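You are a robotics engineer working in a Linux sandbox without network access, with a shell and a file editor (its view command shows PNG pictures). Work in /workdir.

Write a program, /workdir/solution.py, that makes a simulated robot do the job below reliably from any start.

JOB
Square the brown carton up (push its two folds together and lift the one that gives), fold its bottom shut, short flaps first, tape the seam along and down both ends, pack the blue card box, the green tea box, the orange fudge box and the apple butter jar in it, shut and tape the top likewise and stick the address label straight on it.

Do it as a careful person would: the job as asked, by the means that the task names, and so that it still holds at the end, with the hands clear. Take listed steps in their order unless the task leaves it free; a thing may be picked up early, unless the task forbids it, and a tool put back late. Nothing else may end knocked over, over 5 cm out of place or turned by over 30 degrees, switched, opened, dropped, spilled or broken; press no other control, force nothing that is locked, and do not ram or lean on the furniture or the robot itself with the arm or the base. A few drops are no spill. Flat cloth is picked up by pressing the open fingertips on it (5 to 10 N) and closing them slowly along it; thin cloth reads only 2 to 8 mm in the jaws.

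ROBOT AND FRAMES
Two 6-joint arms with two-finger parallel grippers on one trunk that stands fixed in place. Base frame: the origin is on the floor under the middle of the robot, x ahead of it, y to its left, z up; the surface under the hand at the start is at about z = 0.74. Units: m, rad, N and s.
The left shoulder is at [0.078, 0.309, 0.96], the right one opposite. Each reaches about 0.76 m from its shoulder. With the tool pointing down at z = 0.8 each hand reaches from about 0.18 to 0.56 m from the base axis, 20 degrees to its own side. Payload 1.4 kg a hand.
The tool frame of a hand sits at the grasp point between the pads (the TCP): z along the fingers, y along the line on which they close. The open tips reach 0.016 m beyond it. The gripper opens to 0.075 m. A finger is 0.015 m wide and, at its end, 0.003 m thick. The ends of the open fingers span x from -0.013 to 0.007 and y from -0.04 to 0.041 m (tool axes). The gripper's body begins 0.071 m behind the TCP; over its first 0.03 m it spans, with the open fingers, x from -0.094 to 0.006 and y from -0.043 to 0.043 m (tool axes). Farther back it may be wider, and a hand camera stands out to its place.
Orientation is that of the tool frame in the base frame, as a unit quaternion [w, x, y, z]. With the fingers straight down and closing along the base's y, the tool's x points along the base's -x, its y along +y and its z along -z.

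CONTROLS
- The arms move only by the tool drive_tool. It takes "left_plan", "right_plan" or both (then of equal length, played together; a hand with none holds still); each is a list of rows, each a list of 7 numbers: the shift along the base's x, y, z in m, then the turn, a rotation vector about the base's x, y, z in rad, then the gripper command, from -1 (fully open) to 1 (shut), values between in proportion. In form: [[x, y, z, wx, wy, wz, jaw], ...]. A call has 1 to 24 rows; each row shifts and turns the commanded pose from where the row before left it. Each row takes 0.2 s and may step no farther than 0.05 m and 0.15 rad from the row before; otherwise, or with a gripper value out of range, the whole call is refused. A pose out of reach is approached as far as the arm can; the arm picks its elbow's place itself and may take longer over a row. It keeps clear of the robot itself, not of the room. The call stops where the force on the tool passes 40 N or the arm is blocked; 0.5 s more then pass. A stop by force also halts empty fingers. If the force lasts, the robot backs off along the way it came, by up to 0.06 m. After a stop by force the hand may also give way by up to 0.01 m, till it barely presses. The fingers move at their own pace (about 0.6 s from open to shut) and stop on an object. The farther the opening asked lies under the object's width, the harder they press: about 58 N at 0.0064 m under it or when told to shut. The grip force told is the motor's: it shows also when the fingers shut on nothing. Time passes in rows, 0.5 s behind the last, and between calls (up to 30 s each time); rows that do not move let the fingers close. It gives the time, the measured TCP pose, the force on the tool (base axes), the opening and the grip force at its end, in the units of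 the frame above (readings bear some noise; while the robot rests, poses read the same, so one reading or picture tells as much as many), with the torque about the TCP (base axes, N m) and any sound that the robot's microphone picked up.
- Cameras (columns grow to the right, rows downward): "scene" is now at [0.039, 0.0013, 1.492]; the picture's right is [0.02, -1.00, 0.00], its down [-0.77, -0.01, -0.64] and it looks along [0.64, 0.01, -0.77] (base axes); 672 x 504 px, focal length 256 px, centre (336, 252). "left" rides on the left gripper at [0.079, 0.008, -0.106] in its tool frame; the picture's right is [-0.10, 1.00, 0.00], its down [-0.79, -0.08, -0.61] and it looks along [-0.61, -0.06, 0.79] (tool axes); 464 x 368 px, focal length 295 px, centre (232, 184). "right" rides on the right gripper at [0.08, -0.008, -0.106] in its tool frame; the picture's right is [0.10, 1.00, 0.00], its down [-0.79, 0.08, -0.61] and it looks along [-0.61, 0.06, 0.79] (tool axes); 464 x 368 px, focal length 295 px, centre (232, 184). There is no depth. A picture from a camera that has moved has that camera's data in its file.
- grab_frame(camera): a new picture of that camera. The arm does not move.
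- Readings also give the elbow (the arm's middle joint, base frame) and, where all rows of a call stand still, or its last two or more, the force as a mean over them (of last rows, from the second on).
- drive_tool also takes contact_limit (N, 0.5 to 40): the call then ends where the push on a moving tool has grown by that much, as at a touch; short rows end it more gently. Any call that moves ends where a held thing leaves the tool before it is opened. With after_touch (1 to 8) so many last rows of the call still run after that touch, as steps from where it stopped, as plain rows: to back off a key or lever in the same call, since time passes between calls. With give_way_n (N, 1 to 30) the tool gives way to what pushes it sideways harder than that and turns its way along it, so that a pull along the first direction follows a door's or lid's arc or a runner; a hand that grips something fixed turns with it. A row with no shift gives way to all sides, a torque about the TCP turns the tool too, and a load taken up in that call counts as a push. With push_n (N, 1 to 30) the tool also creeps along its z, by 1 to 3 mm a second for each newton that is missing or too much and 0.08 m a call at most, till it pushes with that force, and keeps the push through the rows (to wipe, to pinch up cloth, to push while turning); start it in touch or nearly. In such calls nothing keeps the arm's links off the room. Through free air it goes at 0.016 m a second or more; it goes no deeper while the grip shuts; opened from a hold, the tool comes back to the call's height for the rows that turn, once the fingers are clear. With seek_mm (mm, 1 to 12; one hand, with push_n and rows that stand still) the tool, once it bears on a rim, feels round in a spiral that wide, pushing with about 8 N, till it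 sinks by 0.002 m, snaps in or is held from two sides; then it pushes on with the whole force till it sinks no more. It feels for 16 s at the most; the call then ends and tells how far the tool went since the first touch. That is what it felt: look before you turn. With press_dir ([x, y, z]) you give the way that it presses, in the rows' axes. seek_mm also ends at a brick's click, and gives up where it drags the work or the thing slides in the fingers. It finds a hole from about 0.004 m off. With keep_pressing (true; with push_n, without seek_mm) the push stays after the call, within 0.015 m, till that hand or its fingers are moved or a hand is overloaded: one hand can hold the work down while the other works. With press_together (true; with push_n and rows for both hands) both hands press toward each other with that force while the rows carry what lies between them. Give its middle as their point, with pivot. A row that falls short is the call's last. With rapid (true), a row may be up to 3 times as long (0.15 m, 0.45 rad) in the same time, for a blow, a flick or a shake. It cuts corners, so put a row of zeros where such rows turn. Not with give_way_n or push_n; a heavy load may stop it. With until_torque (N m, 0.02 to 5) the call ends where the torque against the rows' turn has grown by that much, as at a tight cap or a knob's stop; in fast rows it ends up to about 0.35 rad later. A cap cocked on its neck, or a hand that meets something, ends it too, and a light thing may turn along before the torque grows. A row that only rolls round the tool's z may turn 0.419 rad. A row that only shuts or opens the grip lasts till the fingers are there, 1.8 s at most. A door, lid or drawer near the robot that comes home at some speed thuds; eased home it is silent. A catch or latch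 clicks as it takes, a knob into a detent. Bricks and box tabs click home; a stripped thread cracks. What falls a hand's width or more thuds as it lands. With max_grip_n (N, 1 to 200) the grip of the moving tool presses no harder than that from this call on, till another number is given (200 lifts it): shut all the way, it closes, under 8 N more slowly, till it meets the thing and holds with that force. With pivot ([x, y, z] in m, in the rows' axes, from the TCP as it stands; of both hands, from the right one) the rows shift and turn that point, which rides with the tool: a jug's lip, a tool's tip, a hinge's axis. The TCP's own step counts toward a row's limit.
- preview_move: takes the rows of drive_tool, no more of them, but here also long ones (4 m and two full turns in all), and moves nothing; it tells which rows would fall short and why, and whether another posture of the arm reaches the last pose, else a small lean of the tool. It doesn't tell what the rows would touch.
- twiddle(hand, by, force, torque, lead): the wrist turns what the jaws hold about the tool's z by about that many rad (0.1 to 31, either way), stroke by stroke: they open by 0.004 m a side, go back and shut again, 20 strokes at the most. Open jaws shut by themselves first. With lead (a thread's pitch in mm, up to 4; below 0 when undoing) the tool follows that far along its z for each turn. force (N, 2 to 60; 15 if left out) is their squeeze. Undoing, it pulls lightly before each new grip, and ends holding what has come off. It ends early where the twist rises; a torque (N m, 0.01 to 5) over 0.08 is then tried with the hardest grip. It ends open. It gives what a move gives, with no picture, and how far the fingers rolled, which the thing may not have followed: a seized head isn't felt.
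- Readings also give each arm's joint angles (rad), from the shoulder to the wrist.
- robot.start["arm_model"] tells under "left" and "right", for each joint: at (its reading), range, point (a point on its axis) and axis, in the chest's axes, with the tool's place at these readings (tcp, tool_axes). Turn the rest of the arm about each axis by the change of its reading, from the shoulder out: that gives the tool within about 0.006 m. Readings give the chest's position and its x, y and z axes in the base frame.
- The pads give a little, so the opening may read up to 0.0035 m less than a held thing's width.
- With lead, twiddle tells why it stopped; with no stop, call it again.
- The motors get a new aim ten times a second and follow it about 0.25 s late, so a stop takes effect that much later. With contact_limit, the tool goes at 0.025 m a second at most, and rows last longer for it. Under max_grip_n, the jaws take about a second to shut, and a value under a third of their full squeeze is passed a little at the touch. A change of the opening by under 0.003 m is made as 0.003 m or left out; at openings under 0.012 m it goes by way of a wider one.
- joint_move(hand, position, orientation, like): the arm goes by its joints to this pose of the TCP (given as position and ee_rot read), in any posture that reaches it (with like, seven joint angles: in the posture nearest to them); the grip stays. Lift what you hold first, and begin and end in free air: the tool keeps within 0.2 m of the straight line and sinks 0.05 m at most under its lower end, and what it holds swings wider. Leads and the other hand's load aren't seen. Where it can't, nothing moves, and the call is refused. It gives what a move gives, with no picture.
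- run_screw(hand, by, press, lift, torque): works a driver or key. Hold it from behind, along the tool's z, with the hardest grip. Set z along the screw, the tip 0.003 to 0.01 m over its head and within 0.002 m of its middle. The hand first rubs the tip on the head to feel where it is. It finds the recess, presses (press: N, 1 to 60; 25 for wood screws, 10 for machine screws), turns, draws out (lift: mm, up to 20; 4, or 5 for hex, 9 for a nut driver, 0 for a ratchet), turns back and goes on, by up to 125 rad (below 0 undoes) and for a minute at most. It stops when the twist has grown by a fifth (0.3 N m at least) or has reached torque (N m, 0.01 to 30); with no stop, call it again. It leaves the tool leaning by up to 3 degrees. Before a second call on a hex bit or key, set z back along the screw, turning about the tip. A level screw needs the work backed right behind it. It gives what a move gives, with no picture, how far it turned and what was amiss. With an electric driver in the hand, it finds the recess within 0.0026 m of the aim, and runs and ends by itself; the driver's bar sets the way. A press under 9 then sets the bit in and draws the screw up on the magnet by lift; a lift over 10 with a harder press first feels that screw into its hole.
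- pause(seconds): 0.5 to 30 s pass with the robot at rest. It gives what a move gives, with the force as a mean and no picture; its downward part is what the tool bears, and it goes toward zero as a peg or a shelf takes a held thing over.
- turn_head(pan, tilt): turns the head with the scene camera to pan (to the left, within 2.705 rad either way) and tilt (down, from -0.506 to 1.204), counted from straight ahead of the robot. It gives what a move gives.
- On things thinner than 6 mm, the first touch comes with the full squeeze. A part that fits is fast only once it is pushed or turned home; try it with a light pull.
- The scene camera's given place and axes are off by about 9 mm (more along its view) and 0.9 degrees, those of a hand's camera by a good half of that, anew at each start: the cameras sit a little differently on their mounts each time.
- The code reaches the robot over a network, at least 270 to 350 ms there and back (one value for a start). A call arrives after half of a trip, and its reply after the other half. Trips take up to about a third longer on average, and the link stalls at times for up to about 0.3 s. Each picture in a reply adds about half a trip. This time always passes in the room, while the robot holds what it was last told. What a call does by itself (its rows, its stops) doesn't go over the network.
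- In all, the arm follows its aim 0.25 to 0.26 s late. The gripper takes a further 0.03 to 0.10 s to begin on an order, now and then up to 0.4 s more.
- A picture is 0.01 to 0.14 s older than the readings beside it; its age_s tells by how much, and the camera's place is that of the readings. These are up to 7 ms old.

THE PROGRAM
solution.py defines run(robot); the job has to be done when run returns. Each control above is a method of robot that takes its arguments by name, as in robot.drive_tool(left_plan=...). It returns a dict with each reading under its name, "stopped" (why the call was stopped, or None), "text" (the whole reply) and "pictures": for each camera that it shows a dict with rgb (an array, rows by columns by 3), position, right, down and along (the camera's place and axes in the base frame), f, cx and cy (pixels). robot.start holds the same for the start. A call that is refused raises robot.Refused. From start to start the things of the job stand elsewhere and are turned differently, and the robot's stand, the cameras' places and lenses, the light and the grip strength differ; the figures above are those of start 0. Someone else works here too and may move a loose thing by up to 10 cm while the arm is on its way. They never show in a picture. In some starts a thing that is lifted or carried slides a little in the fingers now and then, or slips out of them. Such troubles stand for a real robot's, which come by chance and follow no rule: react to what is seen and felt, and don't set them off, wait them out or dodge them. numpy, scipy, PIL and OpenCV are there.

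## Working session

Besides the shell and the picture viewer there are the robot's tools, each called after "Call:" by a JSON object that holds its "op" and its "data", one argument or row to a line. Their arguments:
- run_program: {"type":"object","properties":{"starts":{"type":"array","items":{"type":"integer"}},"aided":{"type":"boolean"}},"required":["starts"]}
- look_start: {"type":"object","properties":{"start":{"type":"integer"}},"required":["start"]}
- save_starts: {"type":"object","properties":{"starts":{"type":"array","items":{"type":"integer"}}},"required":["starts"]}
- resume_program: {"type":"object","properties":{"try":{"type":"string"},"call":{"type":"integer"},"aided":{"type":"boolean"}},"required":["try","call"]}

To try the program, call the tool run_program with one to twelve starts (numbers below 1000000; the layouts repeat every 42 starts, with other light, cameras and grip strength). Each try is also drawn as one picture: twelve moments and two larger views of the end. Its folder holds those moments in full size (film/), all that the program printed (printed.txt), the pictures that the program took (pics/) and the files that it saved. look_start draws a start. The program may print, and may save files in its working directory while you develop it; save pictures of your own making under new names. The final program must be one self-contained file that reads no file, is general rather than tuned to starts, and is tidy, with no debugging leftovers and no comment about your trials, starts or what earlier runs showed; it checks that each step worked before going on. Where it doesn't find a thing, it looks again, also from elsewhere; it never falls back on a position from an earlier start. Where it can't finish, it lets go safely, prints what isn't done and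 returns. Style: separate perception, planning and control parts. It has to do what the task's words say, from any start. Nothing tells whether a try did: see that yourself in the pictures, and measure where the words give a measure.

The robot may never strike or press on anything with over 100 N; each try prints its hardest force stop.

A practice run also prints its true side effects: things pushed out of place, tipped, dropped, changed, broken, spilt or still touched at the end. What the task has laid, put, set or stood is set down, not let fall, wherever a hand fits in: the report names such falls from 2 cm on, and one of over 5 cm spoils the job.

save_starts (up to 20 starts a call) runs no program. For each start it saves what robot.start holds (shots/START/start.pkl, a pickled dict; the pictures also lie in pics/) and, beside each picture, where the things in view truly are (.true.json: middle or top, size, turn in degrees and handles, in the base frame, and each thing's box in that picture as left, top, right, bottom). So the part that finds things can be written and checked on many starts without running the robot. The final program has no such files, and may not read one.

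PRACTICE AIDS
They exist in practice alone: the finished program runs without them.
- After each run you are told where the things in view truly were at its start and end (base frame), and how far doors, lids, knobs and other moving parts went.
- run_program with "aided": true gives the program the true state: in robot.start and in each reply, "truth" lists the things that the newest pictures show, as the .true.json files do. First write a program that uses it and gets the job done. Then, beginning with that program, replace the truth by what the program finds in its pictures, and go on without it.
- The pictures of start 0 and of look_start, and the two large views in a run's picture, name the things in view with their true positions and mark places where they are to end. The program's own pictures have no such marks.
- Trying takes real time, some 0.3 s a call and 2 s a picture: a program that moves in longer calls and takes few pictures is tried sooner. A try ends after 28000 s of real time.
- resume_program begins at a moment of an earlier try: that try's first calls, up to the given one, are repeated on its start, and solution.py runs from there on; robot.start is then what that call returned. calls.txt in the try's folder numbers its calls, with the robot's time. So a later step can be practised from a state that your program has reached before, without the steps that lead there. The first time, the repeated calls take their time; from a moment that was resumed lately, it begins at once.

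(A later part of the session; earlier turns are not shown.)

Call:
{"op": "run_program", "data": {
  "starts": [102,103,104,105,106,107,108,109,110,111,112,132],
  "aided": true
}}

```text
start 102: the program ran to its end; ended at 2283 s after 1112 calls; force stops 0; side effects: none; picture: runs/110_start102/film.png
truly, at the start (base frame, m): blue card box middle [0.403, -0.101, 0.75], turned -143.0 degrees; brown carton inside top [0.479, -0.297, 0.823], turned -85.0 degrees; green tea box middle [0.541, 0.015, 0.759], turned -171.0 degrees; orange fudge box middle [0.422, 0.094, 0.755], turned 84.0 degrees; apple butter jar middle [0.614, -0.107, 0.764], turned 155.0 degrees; address label middle [0.708, 0.046, 0.815], turned -76.0 degrees; brown carton left bottom flap middle [0.433, -0.27, 0.748], turned to 0.0 degrees (shut 90.0, open 0.0); brown carton front bottom flap middle [0.432, -0.301, 0.742], turned to 0.0 degrees (shut 90.0, open 0.0); brown carton left wall middle [0.52, -0.263, 0.748], turned to 2.0 degrees (shut 90.0, open 0.0); brown carton back bottom flap middle [0.446, -0.46, 0.751], turned to 0.0 degrees (shut 90.0, open 0.0); brown carton back wall middle [0.537, -0.452, 0.751], turned to 178.0 degrees (shut 90.0, open 0.0); brown carton left top flap middle [0.607, -0.255, 0.748], turned to 0.0 degrees (shut 90.0, open 0.0); brown carton front top flap middle [0.614, -0.285, 0.742], turned to 0.0 degrees (shut 90.0, open 0.0); brown carton back top flap middle [0.628, -0.444, 0.751], turned to 0.0 degrees (shut 90.0, open 0.0)
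truly, at the end (base frame, m): apple butter jar middle [0.481, -0.103, 0.791], turned -141.0 degrees; address label middle [0.472, -0.095, 0.845], turned -144.0 degrees
truly, parts that move: brown carton left bottom flap turns from 90 (shut) to 0 (open) degrees: 0 at the start, 0 to 113.9 on the way, 89.8 at the end; brown carton front bottom flap turns from 90 (shut) to 0 (open) degrees: 0 at the start, -0.9 to 90.9 on the way, 90 at the end; brown carton left wall turns from 90 (shut) to 0 (open) degrees: 2 at the start, 2 to 135 on the way, 89.5 at the end; brown carton back bottom flap turns from 90 (shut) to 0 (open) degrees: 0 at the start, -2.8 to 90.3 on the way, 90.1 at the end; brown carton back wall turns from 90 (shut) to 0 (open) degrees: 178 at the start, 45 to 178 on the way, 90.5 at the end; brown carton left top flap turns from 90 (shut) to 0 (open) degrees: 0 at the start, -1.4 to 106.8 on the way, 89.9 at the end; brown carton front top flap turns from 90 (shut) to 0 (open) degrees: 0 at the start, -2.6 to 90.3 on the way, 90.2 at the end; brown carton back top flap turns from 90 (shut) to 0 (open) degrees: 0 at the start, -1.5 to 90.9 on the way, 90.2 at the end
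@224 Trying to square the carton: the carton is not square.
@594 Trying to pack the blue card box: the orange fudge box is not in the jaws as it should be.
@645 Trying to pack the blue card box: stopped in row 5 (right hand): the held thing left the tool; the commanded pose is now the measured one.
@810 Trying to pack the apple butter jar: stopped in row 10 (right hand): the held thing left the tool; the commanded pose is now the measured one.
@820 Trying to pack the apple butter jar: moved.
@1112 The carton is packed, taped and labelled.

start 103: the program ran to its end; ended at 1757 s after 857 calls; force stops 0; side effects: none; picture: runs/110_start103/film.png
truly, at the start (base frame, m): brown carton middle [0.449, -0.17, 0.742], turned -87.0 degrees; blue card box middle [0.434, 0.144, 0.75], turned -100.0 degrees; brown carton inside top [0.404, -0.172, 0.823], turned -87.0 degrees; green tea box middle [0.302, 0.18, 0.759], turned 10.0 degrees; orange fudge box middle [0.436, 0.259, 0.755], turned 123.0 degrees; apple butter jar middle [0.615, 0.021, 0.764], turned 136.0 degrees; address label middle [0.565, 0.14, 0.815], turned -90.0 degrees; brown carton left bottom flap middle [0.36, -0.144, 0.748], turned to 0.0 degrees (shut 90.0, open 0.0); brown carton front bottom flap middle [0.358, -0.174, 0.742], turned to 0.0 degrees (shut 90.0, open 0.0); brown carton left wall middle [0.447, -0.14, 0.748], turned to 2.0 degrees (shut 90.0, open 0.0); brown carton back bottom flap middle [0.364, -0.334, 0.751], turned to 0.0 degrees (shut 90.0, open 0.0); brown carton left top flap middle [0.535, -0.136, 0.748], turned to 0.0 degrees (shut 90.0, open 0.0); label feeder middle [0.591, 0.14, 0.777], turned -90.0 degrees; brown carton front top flap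 middle [0.54, -0.166, 0.742], turned to 0.0 degrees (shut 90.0, open 0.0); brown carton back wall middle [0.456, -0.33, 0.751], turned to 178.0 degrees (shut 90.0, open 0.0); brown carton back top flap middle [0.547, -0.326, 0.751], turned to 0.0 degrees (shut 90.0, open 0.0)
truly, at the end (base frame, m): brown carton middle [0.533, -0.059, 0.792], turned -51.0 degrees; apple butter jar middle [0.488, -0.079, 0.791], turned 95.0 degrees; address label middle [0.441, -0.119, 0.845], turned -142.0 degrees
truly, parts that move: brown carton left bottom flap turns from 90 (shut) to 0 (open) degrees: 0 at the start, 0 to 113.7 on the way, 89.7 at the end; brown carton front bottom flap turns from 90 (shut) to 0 (open) degrees: 0 at the start, -0.1 to 90.8 on the way, 90 at the end; brown carton left wall turns from 90 (shut) to 0 (open) degrees: 2 at the start, 2 to 135 on the way, 90.4 at the end; brown carton back bottom flap turns from 90 (shut) to 0 (open) degrees: 0 at the start, -2.1 to 90.3 on the way, 90 at the end; brown carton left top flap turns from 90 (shut) to 0 (open) degrees: 0 at the start, -2 to 106.7 on the way, 89.9 at the end; brown carton front top flap turns from 90 (shut) to 0 (open) degrees: 0 at the start, -2.1 to 90.3 on the way, 90.2 at the end; brown carton back wall turns from 90 (shut) to 0 (open) degrees: 178 at the start, 45 to 178 on the way, 89.6 at the end; brown carton back top flap turns from 90 (shut) to 0 (open) degrees: 0 at the start, -1.4 to 91 on the way, 90.2 at the end
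@857 The carton is packed, taped and labelled.

start 104: the program ran to its end; ended at 1805 s after 923 calls; force stops 0; side effects: none; picture: runs/110_start104/film.png
truly, at the start (base frame, m): blue card box middle [0.457, 0.044, 0.75], turned 180.0 degrees; brown carton inside top [0.416, -0.154, 0.823], turned -107.0 degrees; green tea box middle [0.34, 0.185, 0.759], turned -122.0 degrees; orange fudge box middle [0.449, 0.159, 0.755], turned -75.0 degrees; apple butter jar middle [0.645, -0.033, 0.764], turned 118.0 degrees; address label middle [0.622, 0.126, 0.815], turned -53.0 degrees; brown carton front bottom flap middle [0.371, -0.14, 0.742], turned to 0.0 degrees (shut 90.0, open 0.0); brown carton left bottom flap middle [0.383, -0.112, 0.748], turned to 0.0 degrees (shut 90.0, open 0.0); brown carton back bottom flap middle [0.325, -0.293, 0.751], turned to 0.0 degrees (shut 90.0, open 0.0); brown carton left wall middle [0.467, -0.137, 0.748], turned to 2.0 degrees (shut 90.0, open 0.0); brown carton back wall middle [0.413, -0.32, 0.751], turned to 178.0 degrees (shut 90.0, open 0.0); brown carton left top flap middle [0.551, -0.162, 0.748], turned to 0.0 degrees (shut 90.0, open 0.0); brown carton front top flap middle [0.546, -0.192, 0.742], turned to 0.0 degrees (shut 90.0, open 0.0); brown carton back top flap middle [0.5, -0.346, 0.751], turned to 0.0 degrees (shut 90.0, open 0.0)
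truly, at the end (base frame, m): apple butter jar middle [0.487, -0.092, 0.791], turned -86.0 degrees; address label middle [0.486, -0.093, 0.845], turned -143.0 degrees
truly, parts that move: brown carton front bottom flap turns from 90 (shut) to 0 (open) degrees: 0 at the start, -1.1 to 91.1 on the way, 90 at the end; brown carton left bottom flap turns from 90 (shut) to 0 (open) degrees: 0 at the start, 0 to 115 on the way, 89.7 at the end; brown carton back bottom flap turns from 90 (shut) to 0 (open) degrees: 0 at the start, -2.8 to 90.3 on the way, 90 at the end; brown carton left wall turns from 90 (shut) to 0 (open) degrees: 2 at the start, 2 to 135 on the way, 88.8 at the end; brown carton back wall turns from 90 (shut) to 0 (open) degrees: 178 at the start, 45 to 178 on the way, 91.2 at the end; brown carton left top flap turns from 90 (shut) to 0 (open) degrees: 0 at the start, -2.4 to 106.9 on the way, 89.9 at the end; brown carton front top flap turns from 90 (shut) to 0 (open) degrees: 0 at the start, -2.1 to 90.3 on the way, 90.2 at the end; brown carton back top flap turns from 90 (shut) to 0 (open) degrees: 0 at the start, -2 to 90.8 on the way, 90.2 at the end
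@923 The carton is packed, taped and labelled.

start 105: the program ran to its end; ended at 2680 s after 1301 calls; force stops 0; side effects: none; picture: runs/110_start105/film.png
truly, at the start (base frame, m): brown carton middle [0.404, -0.132, 0.742], turned -107.0 degrees; blue card box middle [0.222, -0.047, 0.75], turned -12.0 degrees; brown carton inside top [0.361, -0.119, 0.823], turned -107.0 degrees; green tea box middle [0.381, 0.194, 0.759], turned 10.0 degrees; orange fudge box middle [0.394, 0.31, 0.755], turned -46.0 degrees; apple butter jar middle [0.42, 0.087, 0.764], turned -20.0 degrees; address label middle [0.528, 0.133, 0.815], turned -86.0 degrees; brown carton front bottom flap middle [0.316, -0.105, 0.742], turned to 0.0 degrees (shut 90.0, open 0.0); brown carton left bottom flap middle [0.329, -0.078, 0.748], turned to 0.0 degrees (shut 90.0, open 0.0); brown carton back bottom flap middle [0.27, -0.258, 0.751], turned to 0.0 degrees (shut 90.0, open 0.0); brown carton left wall middle [0.412, -0.103, 0.748], turned to 2.0 degrees (shut 90.0, open 0.0); brown carton back wall middle [0.358, -0.285, 0.751], turned to 178.0 degrees (shut 90.0, open 0.0); brown carton left top flap middle [0.496, -0.128, 0.748], turned to 0.0 degrees (shut 90.0, open 0.0); brown carton front top flap middle [0.491, -0.158, 0.742], turned to 0.0 degrees (shut 90.0, open 0.0); brown carton back top flap middle [0.445, -0.311, 0.751], turned to 0.0 degrees (shut 90.0, open 0.0); label feeder middle [0.554, 0.135, 0.777], turned -86.0 degrees
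truly, at the end (base frame, m): apple butter jar middle [0.497, -0.091, 0.791], turned 179.0 degrees; address label middle [0.436, -0.118, 0.845], turned -143.0 degrees; red tape gun middle [0.377, -0.502, 0.769], turned -10.0 degrees
truly, parts that move: brown carton front bottom flap turns from 90 (shut) to 0 (open) degrees: 0 at the start, -0.2 to 91 on the way, 90 at the end; brown carton left bottom flap turns from 90 (shut) to 0 (open) degrees: 0 at the start, 0 to 113.7 on the way, 89.7 at the end; brown carton back bottom flap turns from 90 (shut) to 0 (open) degrees: 0 at the start, -2 to 90.3 on the way, 90 at the end; brown carton left wall turns from 90 (shut) to 0 (open) degrees: 2 at the start, 2 to 135 on the way, 89.5 at the end; brown carton back wall turns from 90 (shut) to 0 (open) degrees: 178 at the start, 45 to 178 on the way, 90.5 at the end; brown carton left top flap turns from 90 (shut) to 0 (open) degrees: 0 at the start, -2.2 to 106.8 on the way, 89.9 at the end; brown carton front top flap turns from 90 (shut) to 0 (open) degrees: 0 at the start, -2.1 to 90.3 on the way, 90.2 at the end; brown carton back top flap turns from 90 (shut) to 0 (open) degrees: 0 at the start, -1.4 to 90.8 on the way, 90.2 at the end
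@477 ["right hand out of reach, approached as far as the arm can: row 1 (row 1: the arm would meet the robot's body; short by 0.006 m and 0.0 rad)"]
@477 Trying to pack the blue card box: the right arm fell short.
@490 ["right hand out of reach, approached as far as the arm can: row 1 (row 1: the arm would meet the robot's body; short by 0.008 m and 0.0 rad)"]
@490 Trying to pack the blue card box: the right arm fell short.
@502 ["right hand out of reach, approached as far as the arm can: row 1 (row 1: the arm would meet the robot's body; short by 0.008 m and 0.0 rad)"]
@502 Trying to pack the blue card box: the right arm fell short.
@544 Trying to pack the blue card box: there is no place for the blue card box.
@557 Trying to pack the blue card box: the blue card box is not in the jaws as it should be.
@569 ["right hand out of reach, approached as far as the arm can: row 4 (row 4: the arm would meet the robot's body; short by 0.012 m and 0.0 rad)"]
@569 Trying to pack the blue card box: the right arm fell short.
@581 ["right hand out of reach, approached as far as the arm can: row 1 (row 1: the arm would meet the robot's body; short by 0.01 m and 0.0 rad)"]
@581 Trying to pack the blue card box: the right arm fell short.
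@707 Trying to pack the orange fudge box: stopped in row 4 (right hand): the held thing left the tool; the commanded pose is now the measured one.
@955 ['right hand out of reach, approached as far as the arm can: row 1 (row 1: the arm would meet the other arm; short by 0.005 m and 0.017 rad)']
@955 Trying to tape the top: the right arm fell short.
@1038 ['right hand out of reach, approached as far as the arm can: row 1 (row 1: the arm would meet the other arm; short by 0.006 m and 0.017 rad)']
@1038 Trying to tape the top: the right arm fell short.
@1065 Trying to tape the top: the left hand has no room for the move.
@1137 ['right hand out of reach, approached as far as the arm can: row 1 (row 1: the arm would meet the other arm; short by 0.006 m and 0.017 rad)']
@1137 Trying to tape the top: the right arm fell short.
@1301 The carton is packed, taped and labelled.

start 106: the program ran to its end; ended at 1808 s after 908 calls; force stops 0; side effects: none; picture: runs/110_start106/film.png
truly, at the start (base frame, m): brown carton middle [0.325, -0.038, 0.742], turned -91.0 degrees; blue card box middle [0.547, 0.069, 0.75], turned -60.0 degrees; brown carton inside top [0.28, -0.037, 0.823], turned -91.0 degrees; green tea box middle [0.284, 0.255, 0.759], turned 98.0 degrees; orange fudge box middle [0.359, 0.276, 0.755], turned -93.0 degrees; apple butter jar middle [0.379, 0.178, 0.764], turned 180.0 degrees; address label middle [0.495, 0.231, 0.815], turned -62.0 degrees; brown carton left bottom flap middle [0.238, -0.006, 0.748], turned to 0.0 degrees (shut 90.0, open 0.0); brown carton left wall middle [0.325, -0.008, 0.748], turned to 2.0 degrees (shut 90.0, open 0.0); brown carton front bottom flap middle [0.234, -0.036, 0.742], turned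 to 0.0 degrees (shut 90.0, open 0.0); brown carton left top flap middle [0.413, -0.009, 0.748], turned to 0.0 degrees (shut 90.0, open 0.0); brown carton front top flap middle [0.416, -0.039, 0.742], turned to 0.0 degrees (shut 90.0, open 0.0); brown carton back bottom flap middle [0.231, -0.196, 0.751], turned to 0.0 degrees (shut 90.0, open 0.0); brown carton back wall middle [0.323, -0.198, 0.751], turned to 178.0 degrees (shut 90.0, open 0.0); brown carton back top flap middle [0.414, -0.199, 0.751], turned to 0.0 degrees (shut 90.0, open 0.0); label feeder middle [0.518, 0.243, 0.777], turned -62.0 degrees
truly, at the end (base frame, m): brown carton middle [0.532, -0.05, 0.792], turned -53.0 degrees; apple butter jar middle [0.499, -0.072, 0.791], turned -10.0 degrees; address label middle [0.439, -0.111, 0.845], turned -143.0 degrees
truly, parts that move: brown carton left bottom flap turns from 90 (shut) to 0 (open) degrees: 0 at the start, 0 to 115.4 on the way, 89.7 at the end; brown carton left wall turns from 90 (shut) to 0 (open) degrees: 2 at the start, 2 to 135 on the way, 88.3 at the end; brown carton front bottom flap turns from 90 (shut) to 0 (open) degrees: 0 at the start, -0.1 to 91 on the way, 90 at the end; brown carton left top flap turns from 90 (shut) to 0 (open) degrees: 0 at the start, -2.9 to 106.7 on the way, 89.9 at the end; brown carton front top flap turns from 90 (shut) to 0 (open) degrees: 0 at the start, -2.1 to 90.3 on the way, 90.2 at the end; brown carton back bottom flap turns from 90 (shut) to 0 (open) degrees: 0 at the start, -2.1 to 90.3 on the way, 90 at the end; brown carton back wall turns from 90 (shut) to 0 (open) degrees: 178 at the start, 45 to 178 on the way, 91.7 at the end; brown carton back top flap turns from 90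 (shut) to 0 (open) degrees: 0 at the start, -1.5 to 90.6 on the way, 90.2 at the end
@908 The carton is packed, taped and labelled.

start 107: the program ran to its end; ended at 1867 s after 936 calls; force stops 0; side effects: none; picture: runs/110_start107/film.png
truly, at the start (base frame, m): blue card box middle [0.364, -0.064, 0.75], turned -167.0 degrees; brown carton inside top [0.321, -0.268, 0.823], turned -91.0 degrees; green tea box middle [0.389, 0.038, 0.759], turned 4.0 degrees; orange fudge box middle [0.564, -0.061, 0.755], turned 156.0 degrees; apple butter jar middle [0.358, 0.206, 0.764], turned 31.0 degrees; address label middle [0.523, 0.061, 0.815], turned -58.0 degrees; brown carton left wall middle [0.366, -0.239, 0.748], turned to 2.0 degrees (shut 90.0, open 0.0); brown carton left bottom flap middle [0.278, -0.238, 0.748], turned to 0.0 degrees (shut 90.0, open 0.0); brown carton left top flap middle [0.453, -0.24, 0.748], turned to 0.0 degrees (shut 90.0, open 0.0); brown carton front bottom flap middle [0.274, -0.268, 0.742], turned to 0.0 degrees (shut 90.0, open 0.0); brown carton front top flap middle [0.457, -0.27, 0.742], turned to 0.0 degrees (shut 90.0, open 0.0); brown carton back wall middle [0.364, -0.429, 0.751], turned to 178.0 degrees (shut 90.0, open 0.0); brown carton back bottom flap middle [0.272, -0.428, 0.751], turned to 0.0 degrees (shut 90.0, open 0.0); brown carton back top flap middle [0.455, -0.43, 0.751], turned to 0.0 degrees (shut 90.0, open 0.0); leaflet middle [0.759, -0.32, 0.873], turned -90.0 degrees; label feeder middle [0.545, 0.075, 0.777], turned -58.0 degrees
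truly, at the end (base frame, m): apple butter jar middle [0.483, -0.122, 0.791], turned -29.0 degrees; address label middle [0.428, -0.159, 0.845], turned -145.0 degrees
truly, parts that move: brown carton left wall turns from 90 (shut) to 0 (open) degrees: 2 at the start, 2 to 135 on the way, 89 at the end; brown carton left bottom flap turns from 90 (shut) to 0 (open) degrees: 0 at the start, 0 to 113.4 on the way, 89.7 at the end; brown carton left top flap turns from 90 (shut) to 0 (open) degrees: 0 at the start, -2.5 to 106.7 on the way, 89.9 at the end; brown carton front bottom flap turns from 90 (shut) to 0 (open) degrees: 0 at the start, -0.1 to 91 on the way, 90 at the end; brown carton front top flap turns from 90 (shut) to 0 (open) degrees: 0 at the start, -2.1 to 90.3 on the way, 90.2 at the end; brown carton back wall turns from 90 (shut) to 0 (open) degrees: 178 at the start, 45 to 178 on the way, 91 at the end; brown carton back bottom flap turns from 90 (shut) to 0 (open) degrees: 0 at the start, -2.5 to 90.3 on the way, 90 at the end; brown carton back top flap turns from 90 (shut) to 0 (open) degrees: 0 at the start, -1.5 to 90.4 on the way, 90.2 at the end
@575 Trying to pack the orange fudge box: moved.
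@936 The carton is packed, taped and labelled.

start 108: the program ran to its end; ended at 1774 s after 877 calls; force stops 0; side effects: none; picture: runs/110_start108/film.png
truly, at the start (base frame, m): brown carton middle [0.42, -0.17, 0.742], turned -90.0 degrees; blue card box middle [0.334, 0.072, 0.75], turned -39.0 degrees; brown carton inside top [0.375, -0.17, 0.823], turned -90.0 degrees; green tea box middle [0.315, 0.173, 0.759], turned 1.0 degrees; orange fudge box middle [0.431, 0.177, 0.755], turned -104.0 degrees; apple butter jar middle [0.546, -0.022, 0.764], turned 84.0 degrees; address label middle [0.565, 0.09, 0.815], turned -90.0 degrees; brown carton left bottom flap middle [0.333, -0.14, 0.748], turned to 0.0 degrees (shut 90.0, open 0.0); brown carton front bottom flap middle [0.329, -0.17, 0.742], turned to 0.0 degrees (shut 90.0, open 0.0); brown carton left wall middle [0.42, -0.14, 0.748], turned to 2.0 degrees (shut 90.0, open 0.0); brown carton back bottom flap middle [0.329, -0.33, 0.751], turned to 0.0 degrees (shut 90.0, open 0.0); brown carton left top flap middle [0.507, -0.14, 0.748], turned to 0.0 degrees (shut 90.0, open 0.0); brown carton back wall middle [0.42, -0.33, 0.751], turned to 178.0 degrees (shut 90.0, open 0.0); brown carton front top flap middle [0.511, -0.17, 0.742], turned to 0.0 degrees (shut 90.0, open 0.0); label feeder middle [0.591, 0.09, 0.777], turned -90.0 degrees; brown carton back top flap middle [0.511, -0.33, 0.751], turned to 0.0 degrees (shut 90.0, open 0.0)
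truly, at the end (base frame, m): brown carton middle [0.542, -0.085, 0.792], turned -56.0 degrees; apple butter jar middle [0.503, -0.112, 0.791], turned -172.0 degrees; address label middle [0.441, -0.138, 0.845], turned -143.0 degrees
truly, parts that move: brown carton left bottom flap turns from 90 (shut) to 0 (open) degrees: 0 at the start, 0 to 114.1 on the way, 89.7 at the end; brown carton front bottom flap turns from 90 (shut) to 0 (open) degrees: 0 at the start, -0.1 to 91.1 on the way, 90 at the end; brown carton left wall turns from 90 (shut) to 0 (open) degrees: 2 at the start, 2 to 135 on the way, 89.1 at the end; brown carton back bottom flap turns from 90 (shut) to 0 (open) degrees: 0 at the start, -2 to 90.3 on the way, 90 at the end; brown carton left top flap turns from 90 (shut) to 0 (open) degrees: 0 at the start, -2.2 to 106.7 on the way, 89.9 at the end; brown carton back wall turns from 90 (shut) to 0 (open) degrees: 178 at the start, 45 to 178 on the way, 90.9 at the end; brown carton front top flap turns from 90 (shut) to 0 (open) degrees: 0 at the start, -2.9 to 90.3 on the way, 90.2 at the end; brown carton back top flap turns from 90 (shut) to 0 (open) degrees: 0 at the start, -1.7 to 90.7 on the way, 90.2 at the end
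@877 The carton is packed, taped and labelled.

start 109: the program ran to its end; ended at 1901 s after 939 calls; force stops 0; side effects: none; picture: runs/110_start109/film.png
truly, at the start (base frame, m): brown carton middle [0.352, -0.074, 0.742], turned -88.0 degrees; blue card box middle [0.256, 0.182, 0.75], turned 141.0 degrees; brown carton inside top [0.307, -0.076, 0.823], turned -88.0 degrees; green tea box middle [0.35, 0.316, 0.759], turned -76.0 degrees; orange fudge box middle [0.366, 0.184, 0.755], turned -71.0 degrees; apple butter jar middle [0.45, 0.118, 0.764], turned 153.0 degrees; address label middle [0.466, 0.241, 0.815], turned -98.0 degrees; brown carton left wall middle [0.351, -0.044, 0.748], turned to 2.0 degrees (shut 90.0, open 0.0); brown carton left bottom flap middle [0.264, -0.047, 0.748], turned to 0.0 degrees (shut 90.0, open 0.0); brown carton front bottom flap middle [0.261, -0.077, 0.742], turned to 0.0 degrees (shut 90.0, open 0.0); brown carton back wall middle [0.356, -0.234, 0.751], turned to 178.0 degrees (shut 90.0, open 0.0); brown carton back bottom flap middle [0.265, -0.237, 0.751], turned to 0.0 degrees (shut 90.0, open 0.0); brown carton left top flap middle [0.439, -0.042, 0.748], turned to 0.0 degrees (shut 90.0, open 0.0); brown carton front top flap middle [0.443, -0.072, 0.742], turned to 0.0 degrees (shut 90.0, open 0.0); label feeder middle [0.492, 0.237, 0.777], turned -98.0 degrees; brown carton back top flap middle [0.448, -0.232, 0.751], turned to 0.0 degrees (shut 90.0, open 0.0)
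truly, at the end (base frame, m): brown carton middle [0.513, -0.072, 0.792], turned -56.0 degrees; orange fudge box middle [0.41, -0.121, 0.8], turned 124.0 degrees; apple butter jar middle [0.473, -0.095, 0.791], turned -63.0 degrees; address label middle [0.468, -0.089, 0.845], turned -148.0 degrees
truly, parts that move: brown carton left wall turns from 90 (shut) to 0 (open) degrees: 2 at the start, 2 to 135 on the way, 89.7 at the end; brown carton left bottom flap turns from 90 (shut) to 0 (open) degrees: 0 at the start, 0 to 115 on the way, 89.7 at the end; brown carton front bottom flap turns from 90 (shut) to 0 (open) degrees: 0 at the start, -0.1 to 90.9 on the way, 90 at the end; brown carton back wall turns from 90 (shut) to 0 (open) degrees: 178 at the start, 45 to 178 on the way, 90.3 at the end; brown carton back bottom flap turns from 90 (shut) to 0 (open) degrees: 0 at the start, -2.7 to 90.3 on the way, 90 at the end; brown carton left top flap turns from 90 (shut) to 0 (open) degrees: 0 at the start, -0.9 to 106.7 on the way, 89.9 at the end; brown carton front top flap turns from 90 (shut) to 0 (open) degrees: 0 at the start, -2.1 to 90.3 on the way, 90.2 at the end; brown carton back top flap turns from 90 (shut) to 0 (open) degrees: 0 at the start, -1.5 to 91.1 on the way, 90.2 at the end
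@767 Trying to tape the top: the left hand has no room for the move.
@939 The carton is packed, taped and labelled.

start 110: the program ran to its end; ended at 1916 s after 970 calls; force stops 0; side effects: none; picture: runs/110_start110/film.png
truly, at the start (base frame, m): blue card box middle [0.6, 0.081, 0.75], turned 91.0 degrees; brown carton inside top [0.398, -0.258, 0.823], turned -79.0 degrees; green tea box middle [0.477, 0.039, 0.759], turned -143.0 degrees; orange fudge box middle [0.57, 0.213, 0.755], turned -106.0 degrees; apple butter jar middle [0.539, -0.073, 0.764], turned -97.0 degrees; address label middle [0.701, 0.07, 0.815], turned -64.0 degrees; brown carton left bottom flap middle [0.35, -0.237, 0.748], turned to 0.0 degrees (shut 90.0, open 0.0); brown carton front bottom flap middle [0.352, -0.267, 0.742], turned to 0.0 degrees (shut 90.0, open 0.0); brown carton left wall middle [0.436, -0.22, 0.748], turned to 2.0 degrees (shut 90.0, open 0.0); brown carton back bottom flap middle [0.382, -0.424, 0.751], turned to 0.0 degrees (shut 90.0, open 0.0); brown carton back wall middle [0.472, -0.407, 0.751], turned to 178.0 degrees (shut 90.0, open 0.0); brown carton left top flap middle [0.522, -0.204, 0.748], turned to 0.0 degrees (shut 90.0, open 0.0); brown carton front top flap middle [0.532, -0.233, 0.742], turned to 0.0 degrees (shut 90.0, open 0.0); brown carton back top flap middle [0.561, -0.39, 0.751], turned to 0.0 degrees (shut 90.0, open 0.0)
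truly, at the end (base frame, m): apple butter jar middle [0.492, -0.098, 0.791], turned 11.0 degrees; address label middle [0.434, -0.139, 0.845], turned -144.0 degrees
truly, parts that move: brown carton left bottom flap turns from 90 (shut) to 0 (open) degrees: 0 at the start, 0 to 114.5 on the way, 89.7 at the end; brown carton front bottom flap turns from 90 (shut) to 0 (open) degrees: 0 at the start, 0 to 90.9 on the way, 90 at the end; brown carton left wall turns from 90 (shut) to 0 (open) degrees: 2 at the start, 2 to 135 on the way, 89.9 at the end; brown carton back bottom flap turns from 90 (shut) to 0 (open) degrees: 0 at the start, -2.8 to 90.3 on the way, 90 at the end; brown carton back wall turns from 90 (shut) to 0 (open) degrees: 178 at the start, 45 to 178 on the way, 90.1 at the end; brown carton left top flap turns from 90 (shut) to 0 (open) degrees: 0 at the start, -2.6 to 106.7 on the way, 89.9 at the end; brown carton front top flap turns from 90 (shut) to 0 (open) degrees: 0 at the start, -2.1 to 90.3 on the way, 90.2 at the end; brown carton back top flap turns from 90 (shut) to 0 (open) degrees: 0 at the start, -1.5 to 91 on the way, 90.2 at the end
@476 Trying to pack the blue card box: moved.
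@550 Trying to pack the green tea box: the right hand has no reach for the move.
@557 Trying to pack the green tea box: moved.
@970 The carton is packed, taped and labelled.

start 111: the program ran to its end; ended at 1783 s after 895 calls; force stops 0; side effects: none; picture: runs/110_start111/film.png
truly, at the start (base frame, m): brown carton middle [0.38, -0.141, 0.742], turned -115.0 degrees; blue card box middle [0.282, 0.284, 0.75], turned 146.0 degrees; brown carton inside top [0.339, -0.122, 0.823], turned -115.0 degrees; green tea box middle [0.407, 0.249, 0.759], turned -149.0 degrees; orange fudge box middle [0.36, 0.107, 0.755], turned 156.0 degrees; apple butter jar middle [0.255, 0.062, 0.764], turned 111.0 degrees; address label middle [0.522, 0.12, 0.815], turned -88.0 degrees; brown carton front bottom flap middle [0.297, -0.103, 0.742], turned to 0.0 degrees (shut 90.0, open 0.0); brown carton left bottom flap middle [0.313, -0.077, 0.748], turned to 0.0 degrees (shut 90.0, open 0.0); brown carton left wall middle [0.392, -0.114, 0.748], turned to 2.0 degrees (shut 90.0, open 0.0); brown carton back bottom flap middle [0.23, -0.248, 0.751], turned to 0.0 degrees (shut 90.0, open 0.0); brown carton back wall middle [0.313, -0.286, 0.751], turned to 178.0 degrees (shut 90.0, open 0.0); brown carton left top flap middle [0.472, -0.15, 0.748], turned to 0.0 degrees (shut 90.0, open 0.0); brown carton front top flap middle [0.463, -0.179, 0.742], turned to 0.0 degrees (shut 90.0, open 0.0); brown carton back top flap middle [0.396, -0.324, 0.751], turned to 0.0 degrees (shut 90.0, open 0.0); label feeder middle [0.548, 0.121, 0.777], turned -88.0 degrees
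truly, at the end (base frame, m): brown carton middle [0.53, -0.079, 0.792], turned -52.0 degrees; orange fudge box middle [0.43, -0.136, 0.799], turned -53.0 degrees; apple butter jar middle [0.49, -0.1, 0.791], turned -13.0 degrees; address label middle [0.485, -0.102, 0.845], turned -142.0 degrees; red tape gun middle [0.363, -0.561, 0.769], turned 18.0 degrees
truly, parts that move: brown carton front bottom flap turns from 90 (shut) to 0 (open) degrees: 0 at the start, -3.1 to 90.6 on the way, 90 at the end; brown carton left bottom flap turns from 90 (shut) to 0 (open) degrees: 0 at the start, 0 to 113.7 on the way, 89.7 at the end; brown carton left wall turns from 90 (shut) to 0 (open) degrees: 2 at the start, 2 to 135 on the way, 90.2 at the end; brown carton back bottom flap turns from 90 (shut) to 0 (open) degrees: 0 at the start, -2.4 to 90.3 on the way, 90 at the end; brown carton back wall turns from 90 (shut) to 0 (open) degrees: 178 at the start, 45 to 178 on the way, 89.8 at the end; brown carton left top flap turns from 90 (shut) to 0 (open) degrees: 0 at the start, -2.9 to 106.6 on the way, 89.9 at the end; brown carton front top flap turns from 90 (shut) to 0 (open) degrees: 0 at the start, -2.1 to 90.3 on the way, 90.2 at the end; brown carton back top flap turns from 90 (shut) to 0 (open) degrees: 0 at the start, -1.5 to 91.1 on the way, 90.2 at the end
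@895 The carton is packed, taped and labelled.

start 112: the program ran to its end; ended at 1751 s after 868 calls; force stops 0; side effects: none; picture: runs/110_start112/film.png
truly, at the start (base frame, m): brown carton middle [0.402, -0.072, 0.742], turned -84.0 degrees; blue card box middle [0.303, 0.11, 0.75], turned -22.0 degrees; brown carton inside top [0.357, -0.077, 0.823], turned -84.0 degrees; green tea box middle [0.361, 0.309, 0.759], turned 104.0 degrees; orange fudge box middle [0.458, 0.248, 0.755], turned 18.0 degrees; apple butter jar middle [0.425, 0.099, 0.764], turned -135.0 degrees; address label middle [0.578, 0.158, 0.815], turned -97.0 degrees; brown carton left bottom flap middle [0.311, -0.052, 0.748], turned to 0.0 degrees (shut 90.0, open 0.0); brown carton front bottom flap middle [0.311, -0.082, 0.742], turned to 0.0 degrees (shut 90.0, open 0.0); brown carton left wall middle [0.398, -0.042, 0.748], turned to 2.0 degrees (shut 90.0, open 0.0); brown carton back bottom flap middle [0.328, -0.241, 0.751], turned to 0.0 degrees (shut 90.0, open 0.0); brown carton left top flap middle [0.485, -0.032, 0.748], turned to 0.0 degrees (shut 90.0, open 0.0); brown carton front top flap middle [0.492, -0.062, 0.742], turned to 0.0 degrees (shut 90.0, open 0.0); brown carton back wall middle [0.419, -0.231, 0.751], turned to 178.0 degrees (shut 90.0, open 0.0); brown carton back top flap middle [0.51, -0.221, 0.751], turned to 0.0 degrees (shut 90.0, open 0.0); label feeder middle [0.604, 0.155, 0.777], turned -97.0 degrees
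truly, at the end (base frame, m): brown carton middle [0.537, -0.077, 0.792], turned -54.0 degrees; apple butter jar middle [0.498, -0.098, 0.791], turned 8.0 degrees; address label middle [0.445, -0.135, 0.845], turned -142.0 degrees
truly, parts that move: brown carton left bottom flap turns from 90 (shut) to 0 (open) degrees: 0 at the start, 0 to 112.7 on the way, 89.7 at the end; brown carton front bottom flap turns from 90 (shut) to 0 (open) degrees: 0 at the start, -0.1 to 91.1 on the way, 90 at the end; brown carton left wall turns from 90 (shut) to 0 (open) degrees: 2 at the start, 2 to 135 on the way, 88.5 at the end; brown carton back bottom flap turns from 90 (shut) to 0 (open) degrees: 0 at the start, -2 to 90.3 on the way, 90 at the end; brown carton left top flap turns from 90 (shut) to 0 (open) degrees: 0 at the start, -2.2 to 106.8 on the way, 89.9 at the end; brown carton front top flap turns from 90 (shut) to 0 (open) degrees: 0 at the start, -2 to 90.3 on the way, 90.2 at the end; brown carton back wall turns from 90 (shut) to 0 (open) degrees: 178 at the start, 45 to 178 on the way, 91.5 at the end; brown carton back top flap turns from 90 (shut) to 0 (open) degrees: 0 at the start, -1.5 to 90.5 on the way, 90.2 at the end
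@868 The carton is packed, taped and labelled.

start 132: the program ran to its end; ended at 698 s after 333 calls; force stops 0; side effects: none; picture: runs/110_start132/film.png
truly, at the start (base frame, m): brown carton middle [0.42, -0.267, 0.742], turned -98.0 degrees; blue card box middle [0.307, -0.066, 0.75], turned 102.0 degrees; brown carton inside top [0.376, -0.261, 0.823], turned -98.0 degrees; green tea box middle [0.253, 0.177, 0.759], turned 96.0 degrees; orange fudge box middle [0.351, 0.217, 0.755], turned 136.0 degrees; apple butter jar middle [0.337, 0.037, 0.764], turned -178.0 degrees; address label middle [0.466, 0.014, 0.815], turned -90.0 degrees; brown carton left bottom flap middle [0.338, -0.226, 0.748], turned to 0.0 degrees (shut 90.0, open 0.0); brown carton front bottom flap middle [0.33, -0.255, 0.742], turned to 0.0 degrees (shut 90.0, open 0.0); brown carton back bottom flap middle [0.308, -0.414, 0.751], turned to 0.0 degrees (shut 90.0, open 0.0); brown carton left wall middle [0.424, -0.238, 0.748], turned to 2.0 degrees (shut 90.0, open 0.0); label feeder middle [0.492, 0.014, 0.777], turned -90.0 degrees; brown carton back wall middle [0.399, -0.426, 0.751], turned to 178.0 degrees (shut 90.0, open 0.0); brown carton left top flap middle [0.511, -0.249, 0.748], turned to 0.0 degrees (shut 90.0, open 0.0); brown carton front top flap middle [0.511, -0.28, 0.742], turned to 0.0 degrees (shut 90.0, open 0.0); brown carton back top flap middle [0.489, -0.438, 0.751], turned to 0.0 degrees (shut 90.0, open 0.0)
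truly, at the end (base frame, m): brown carton middle [0.377, -0.262, 0.871], turned -46.0 degrees; blue card box middle [0.467, 0.162, 0.75], turned 103.0 degrees; brown carton inside top [0.436, -0.206, 0.916], turned -46.0 degrees; green tea box middle [0.253, 0.177, 0.759], turned 96.0 degrees; orange fudge box middle [0.351, 0.217, 0.755], turned 136.0 degrees; apple butter jar middle [0.327, 0.062, 0.764], turned -178.0 degrees; address label middle [0.466, 0.014, 0.815], turned -90.0 degrees
truly, parts that move: brown carton left bottom flap turns from 90 (shut) to 0 (open) degrees: 0 at the start, 0 to 114.6 on the way, 88.6 at the end; brown carton front bottom flap turns from 90 (shut) to 0 (open) degrees: 0 at the start, -0.2 to 84.7 on the way, 43.3 at the end; brown carton back bottom flap turns from 90 (shut) to 0 (open) degrees: 0 at the start, -2.4 to 2.5 on the way, -0.6 at the end; brown carton left wall turns from 90 (shut) to 0 (open) degrees: 2 at the start, 2 to 135 on the way, 87.8 at the end; brown carton back wall turns from 90 (shut) to 0 (open) degrees: 178 at the start, 45 to 178 on the way, 92.2 at the end; brown carton left top flap turns from 90 (shut) to 0 (open) degrees: 0 at the start, 0 to 0 on the way, -0 at the end; brown carton front top flap turns from 90 (shut) to 0 (open) degrees: 0 at the start, -0.6 to 1.4 on the way, -0.1 at the end; brown carton back top flap turns from 90 (shut) to 0 (open) degrees: 0 at the start, 0 to 5.3 on the way, 1.2 at the end
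@307 Trying to fold the bottom shut: the left hand has no room for the move.
@313 Trying to fold the bottom shut: the left hand has no room for the move.
@316 Trying to fold the bottom shut: the left hand has no room for the move.
@319 Trying to fold the bottom shut: the left hand has no room for the move.
@322 Trying to fold the bottom shut: the left hand has no room for the move.
@325 Trying to fold the bottom shut: the left hand has no room for the move.
@328 Trying to fold the bottom shut: the left hand has no room for the move.
@331 Trying to fold the bottom shut: the left hand has no room for the move.
@333 Not done: fold the bottom shut; tape the bottom; lay it on its side; stand it upright; pack the blue card box; pack the green tea box; pack the orange fudge box; pack the apple butter jar; fold the top shut; tape the top; stick the label on; put the tape gun back.
```

View /workdir/runs/110_start105/film.png

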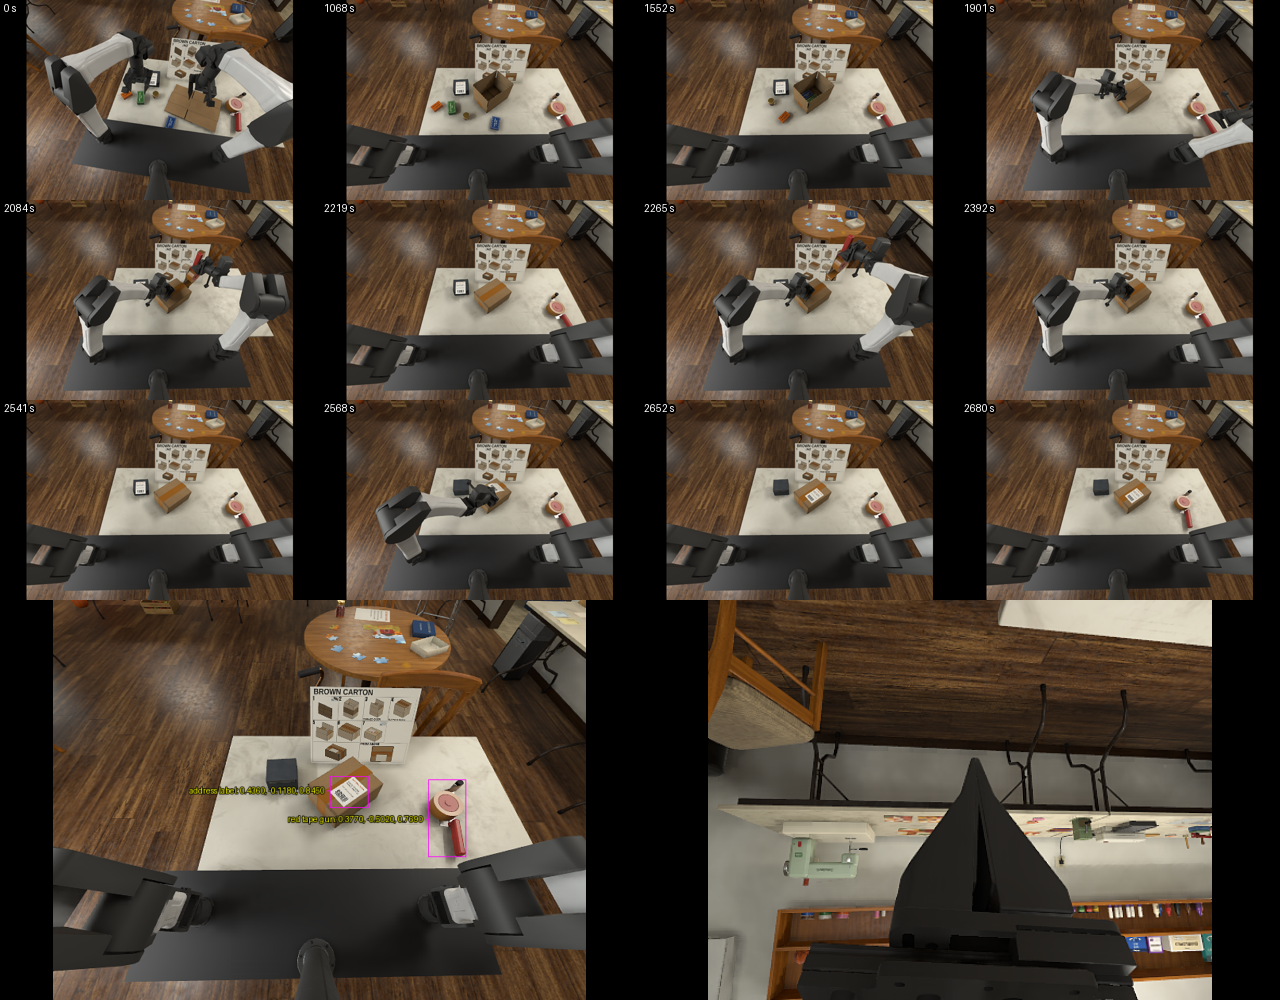

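```bash
cd /workdir; cat runs/110_start132/log.txt | tail -40 | cut -c1-170; cat src/50_planning.py
```

```text
# check the arms against the camera 0 0s
# find the things 53 156s
 C 421 -266 -8 ly s2 [0 0 0 0]  ~ -2,-5,0 
# make room 54 156s
 h 70 apple  l 1 x2
 h 91 blue c l -1 x8
 C 421 -266 -8 ly s2 [0 0 0 0]  ~ -2,-5,0 
# square the carton 124 331s
 C 421 -266 -8 ly s2 [0 0 0 0]  ~ -2,-5,1 
 C 432 -266 -11 ly s95 [0 2 0 0]  ~ -2,-0,-1 s95
# stand it bottom up 194 457s
 C 432 -266 -11 ly s95 [0 2 0 0]  ~ -2,-0,-1 
 C 450 -211 35 up s88 [0 0 0 0]  ~ -3,2,1 s88
# lay the tape gun ready 217 514s
# fold the bottom shut 218 514s
 C 450 -211 35 up s88 [0 0 0 0]  ~ -3,2,1 
 C 447 -214 37 up s88 [-0 37 1 0] res4 ~ 0,-1,-0 
 C 451 -210 39 up s88 [-0 96 -1 111]  ~ -3,2,1 
 C 449 -207 39 up s88 [44 96 -1 112] res6 ~ 1,-1,1 
Trying to fold the bottom shut: the left hand has no room for the move.
 C 436 -206 44 up s90 [53 90 0 90]  ~ 0,-0,-1 
Trying to fold the bottom shut: the left hand has no room for the move.
 C 436 -206 44 up s90 [53 90 0 90]  ~ 0,-1,-0 
Trying to fold the bottom shut: the left hand has no room for the move.
 C 436 -206 44 up s90 [53 90 0 90]  ~ 0,-1,-0 
Trying to fold the bottom shut: the left hand has no room for the move.
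 C 436 -206 44 up s90 [53 90 0 90]  ~ 0,-1,-0 
Trying to fold the bottom shut: the left hand has no room for the move.
 C 436 -206 44 up s90 [53 90 0 90]  ~ 0,-1,-0 
Trying to fold the bottom shut: the left hand has no room for the move.
 C 436 -206 44 up s90 [53 90 0 90]  ~ 0,-1,-0 
Trying to fold the bottom shut: the left hand has no room for the move.
 C 436 -206 44 up s90 [53 90 0 90]  ~ 0,-1,-0 
Trying to fold the bottom shut: the left hand has no room for the move.
Not done: fold the bottom shut; tape the bottom; lay it on its side; stand it upright; pack the blue card box; pack the green tea box; pack the orange fudge box; pack the
# ======================================================================================
# Planning: paths, reach and clearance
# ======================================================================================

@dataclass
class Path:
    """Course of one spot of a hand, with the tool's axes, the opening and the push at each key.

    Arrays with one more leading axis hold variants of the same course.
    """
    arm: Arm
    points: np.ndarray
    turns: np.ndarray
    gaps: np.ndarray = 0.0
    pushes: np.ndarray = (0, 0, 0)
    spot: np.ndarray = tuple(TIP)
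    held: np.ndarray = None             # points, in the tool frame, of what the hand holds

    def __post_init__(self):
        self.spot = np.asarray(self.spot, float)
        shape = np.broadcast_shapes((1,), np.shape(self.points)[:-1], np.shape(self.turns)[:-2],
                                    np.shape(self.gaps), np.shape(self.pushes)[:-1])
        for name, tail in (('points', (3,)), ('turns', (3, 3)), ('gaps', ()), ('pushes', (3,))):
            setattr(self, name, np.broadcast_to(np.asarray(getattr(self, name), float), shape + tail))

    def __len__(self):
        return len(self.points)

    def __getitem__(self, keys):
        return replace(self, points=self.points[keys], turns=self.turns[keys],
                       gaps=self.gaps[keys], pushes=self.pushes[keys])

    def __add__(self, later):
        """This course and then a later one, both told by the later one's spot."""
        first = replace(self, points=self.tcp() + self.turns @ later.spot)
        return replace(later, **{name: np.concatenate([getattr(first, name), getattr(later, name)])
                                 for name in ('points', 'turns', 'gaps', 'pushes')})

    def tcp(self):
        return self.points - self.turns @ self.spot

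    def shifted(self, shift, **changes):
        return replace(self, points=self.points + shift, **changes)

    def within(self, frame):
        """The course, told in a frame or in one frame for each key, in the base frame."""
        return replace(self, points=frame.place(self.points), turns=frame.axes @ self.turns,
                       pushes=turned(frame.axes, self.pushes))

    def joints(self):
        return self.arm.solve(self.tcp(), self.turns)

    def aims(self):
        """Joint angles to command so that the soft joints give the pushes, and their margin."""
        joints, margin = self.joints()
        if self.pushes.any():
            joints = joints + turned(self.arm.jacobian(joints, self.spot), self.pushes) / Arm.STIFFNESS
            margin = np.minimum(margin, np.minimum(joints - Arm.LOW, Arm.HIGH - joints).min(-1))
        return joints, margin

    def steps(self, step):
        """How many rows each leg between two keys needs."""
        return np.ceil(np.max([length(np.diff(self.points, axis=0)) / step,
                               length(turn_between(self.turns[:-1], self.turns[1:])) / min(0.13, 8 * step),
                               length(np.diff(self.pushes, axis=0)) / 2.5,
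                               np.ones(len(self) - 1)], 0) - 1e-6).astype(int)

    def divided(self, counts):
        """The course after its first key, with each leg cut into so many equal parts."""
        leg = np.repeat(np.arange(len(counts)), counts)
        part = np.concatenate([np.arange(1, n + 1) / n for n in counts])[:, None]
        swing = turn_between(self.turns[leg], self.turns[leg + 1]) * part

        def between(values):
            return values[leg] + (values[leg + 1] - values[leg]) * part
        return replace(self, points=between(self.points), turns=turn_of(swing) @ self.turns[leg],
                       gaps=between(self.gaps[:, None])[:, 0], pushes=between(self.pushes))

    def swept(self):
        """Balls (x, y, z, radius) that the arm fills along the course."""
        centres, radii = self.arm.balls(self.joints()[0], self.gaps.max(), self.held)
        return np.c_[centres.reshape(-1, 3), np.tile(radii, len(self))]


@dataclass
class Room:
    """What an arm has to keep clear of. Finger ends and held things may meet the touched boxes."""
    boxes: list
    touched: list
    balls: list = ()                    # of the other arm: a radius and a tree of centres for each size

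    MARGIN, SELF_MARGIN = 0.03, 0.016   # what is liked, and what the robot keeps between its arms

    def holding(self, *boxes):
        return replace(self, boxes=[*self.boxes, *boxes])

    def touching(self, *boxes):
        return replace(self, touched=[*self.touched, *boxes])

    def solid(self):
        return replace(self.holding(*self.touched), touched=[])

    def beside(self, *paths):
        """The room with the other arm on the given paths."""
        balls = np.vstack([np.empty((0, 4))] + [path.swept() for path in paths])
        sizes = np.ceil(balls[:, 3] / 0.0045) * 0.0045
        return replace(self, balls=[(balls[sizes == size, 3].max(), cKDTree(balls[sizes == size, :3]))
                                    for size in np.unique(sizes)])

    def space(self, points):
        """How far points stay from what may not be touched."""
        return np.min([box.distance(points) for box in (PLATFORM, *self.boxes)], 0)

    def clearance(self, arm, joints, gap=0.0, held=None, aims=None):
        centres, radii = arm.balls(joints, gap, held)
        shy = np.ones(len(radii), bool)
        shy[:FINGER_BALLS] = shy[len(HAND):-len(Arm.RADII)] = False
        least = arm.leeway(joints if aims is None else aims, gap, held)
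        for boxes, some in ((self.boxes, slice(None)), (self.touched, shy)):
            for box in boxes:
                least = np.minimum(least, (box.distance(centres[..., some, :]) - radii[some]).min(-1))
        for radius, tree in self.balls:
            apart = tree.query(centres, distance_upper_bound=radius + 0.09)[0]
            least = np.minimum(least, (apart - radii).min(-1) - radius - self.SELF_MARGIN - arm.caution)
        return least

    def route(self, arm, start, goal, gap, held):
        """Postures, ending with the goal, between which the arm can go straight in joint space."""
        weights = V(0.4, 0.4, 0.3, 0.22, 0.18, 0.12)
        ends = np.array([start, goal])
        at_ends = self.clearance(arm, ends, gap, held) - 0.002

        def apart(first, second):
            return length((first - second) * weights)

        def free(first, second, widening):
            first, second = np.broadcast_arrays(np.atleast_2d(first), np.atleast_2d(second))
            parts = np.linspace(0, 1, int(apart(first, second).max() / 0.02) + 3)[:, None]
            postures = first[:, None] + (second - first)[:, None] * parts
            wanted = np.minimum(self.MARGIN, (at_ends + widening * apart(postures[..., None, :], ends)).min(-1))
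            return (self.clearance(arm, postures, gap, held) >= wanted).all(-1)

        if free(start, goal, 0.15)[0]:
            return [goal]
        random = np.random.default_rng(0)
        for widening, spread in itertools.product((0.15, 0.06, 0.01), (0.25, 0.45, 0.7, 0.35)):
            vias = start + (goal - start) * random.uniform(-0.2, 1.2, (160, 1)).clip(0, 1)
            vias = vias + spread * (random.normal(size=(160, 6)) - V(0, 0.6, 0.3, 0, 0, 0))
            vias = vias.clip(Arm.LOW + (0.1, 0.5, 0.5, 0.1, 0.4, 0.1), Arm.HIGH - (0.1, 0.1, 0.3, 0.1, 0.4, 0.1))
            vias = vias[(arm.solve(*arm.chain(vias)[:2])[1] > 0.05)
                        & (self.clearance(arm, vias, gap, held) > self.MARGIN)][:60]
            if not len(vias):
                continue
            first, last = vias[free(start, vias, widening)], vias[free(goal, vias, widening)]
            ways = apart(start, first)[:, None] + apart(first[:, None], last) + apart(last, goal)
            i, j = np.unravel_index(np.argsort(ways, None)[:60], ways.shape)
            for k in np.flatnonzero(free(first[i], last[j], widening))[:1] if len(i) else ():
                return [first[i[k]], last[j[k]], goal]
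        raise Setback(f'the {arm.name} arm finds no free way')


@dataclass
class Plan:
    """The paths of a step, what they cost, and the points through which its things are moved."""
    paths: list = field(default_factory=list)
    cost: float = 0.0
    moved: list = field(default_factory=list)

    def __iter__(self):
        return iter(self.paths)

    def __add__(self, other):
        return Plan(self.paths + other.paths, self.cost + other.cost, self.moved + other.moved)

    def swept(self):
        """Balls (x, y, z, radius) that arms and things fill in this step."""
        return np.vstack([path.swept() for path in self.paths]
                         + [np.c_[points.reshape(-1, 3), np.zeros(points.size // 3)] for points in self.moved])


def choices(*values):
    """Every combination of the values given, as columns that broadcast against a path's keys."""
    return np.array(list(itertools.product(*values)), float).T[..., None]


def tightness(clearance):
    return np.where(clearance > 0, 6 * np.maximum(1 - clearance / Room.MARGIN, 0) ** 2, np.inf)


def choose(costs, *phases):
    """The variant that is best in reach, clearance and its own cost over phases of room and path."""
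    arm = phases[0][1].arm
    margin = np.min([path.aims()[1].min(-1) for _, path in phases], 0)
    costs = np.ravel(costs) + 4 * np.maximum(1 - margin / 0.25, 0) ** 2
    order = [i for i in np.argsort(costs) if margin[i] > 0.02]
    choice, lowest = None, np.inf
    for some in (order[i:i + 12] for i in range(0, len(order), 12)):
        if costs[some[0]] >= lowest - 0.1:
            break
        clear = np.min([room.clearance(arm, path[some].joints()[0], path.gaps.max(), path.held, path[some].aims()[0]).min(-1)
                        for room, path in phases], 0)
        total = costs[some] + tightness(clear)
        if total.min() < lowest:
            choice, lowest = some[total.argmin()], total.min()
    if choice is None:
        raise Setback(f'the {arm.name} hand has no {"room" if order else "reach"} for the move')
    return Plan([path[choice] for _, path in phases], lowest)


def sweep(room, points):
    """The plan of moving a thing through the given points."""
    cost = float(tightness(room.space(points).min() - Carton.CARD))      # flat card may lie between the points
    if cost == np.inf:
        raise Setback('there is no room to move the thing')
    return Plan([], cost, [points])


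def cheapest(options, planner, compare=10):
    """The best option and its plan among the first few, by their own costs, that can be planned."""
    plans, trouble = [], Setback('there is no place for the move')
    for cost, option in sorted(options, key=lambda pair: pair[0]):
        try:
            plans.append((option, planner(option) + Plan(cost=cost)))
        except Setback as setback:
            trouble = setback
        if len(plans) == compare:
            break
    if not plans:
        raise trouble
    return min(plans, key=lambda pair: pair[1].cost)


def is_feasible(planner, *arguments):
    try:
        planner(*arguments)
    except Setback:
        return False
    return True


def by_either_hand(planner):
    return cheapest([(0, arm) for arm in ARMS], planner)[1]
```

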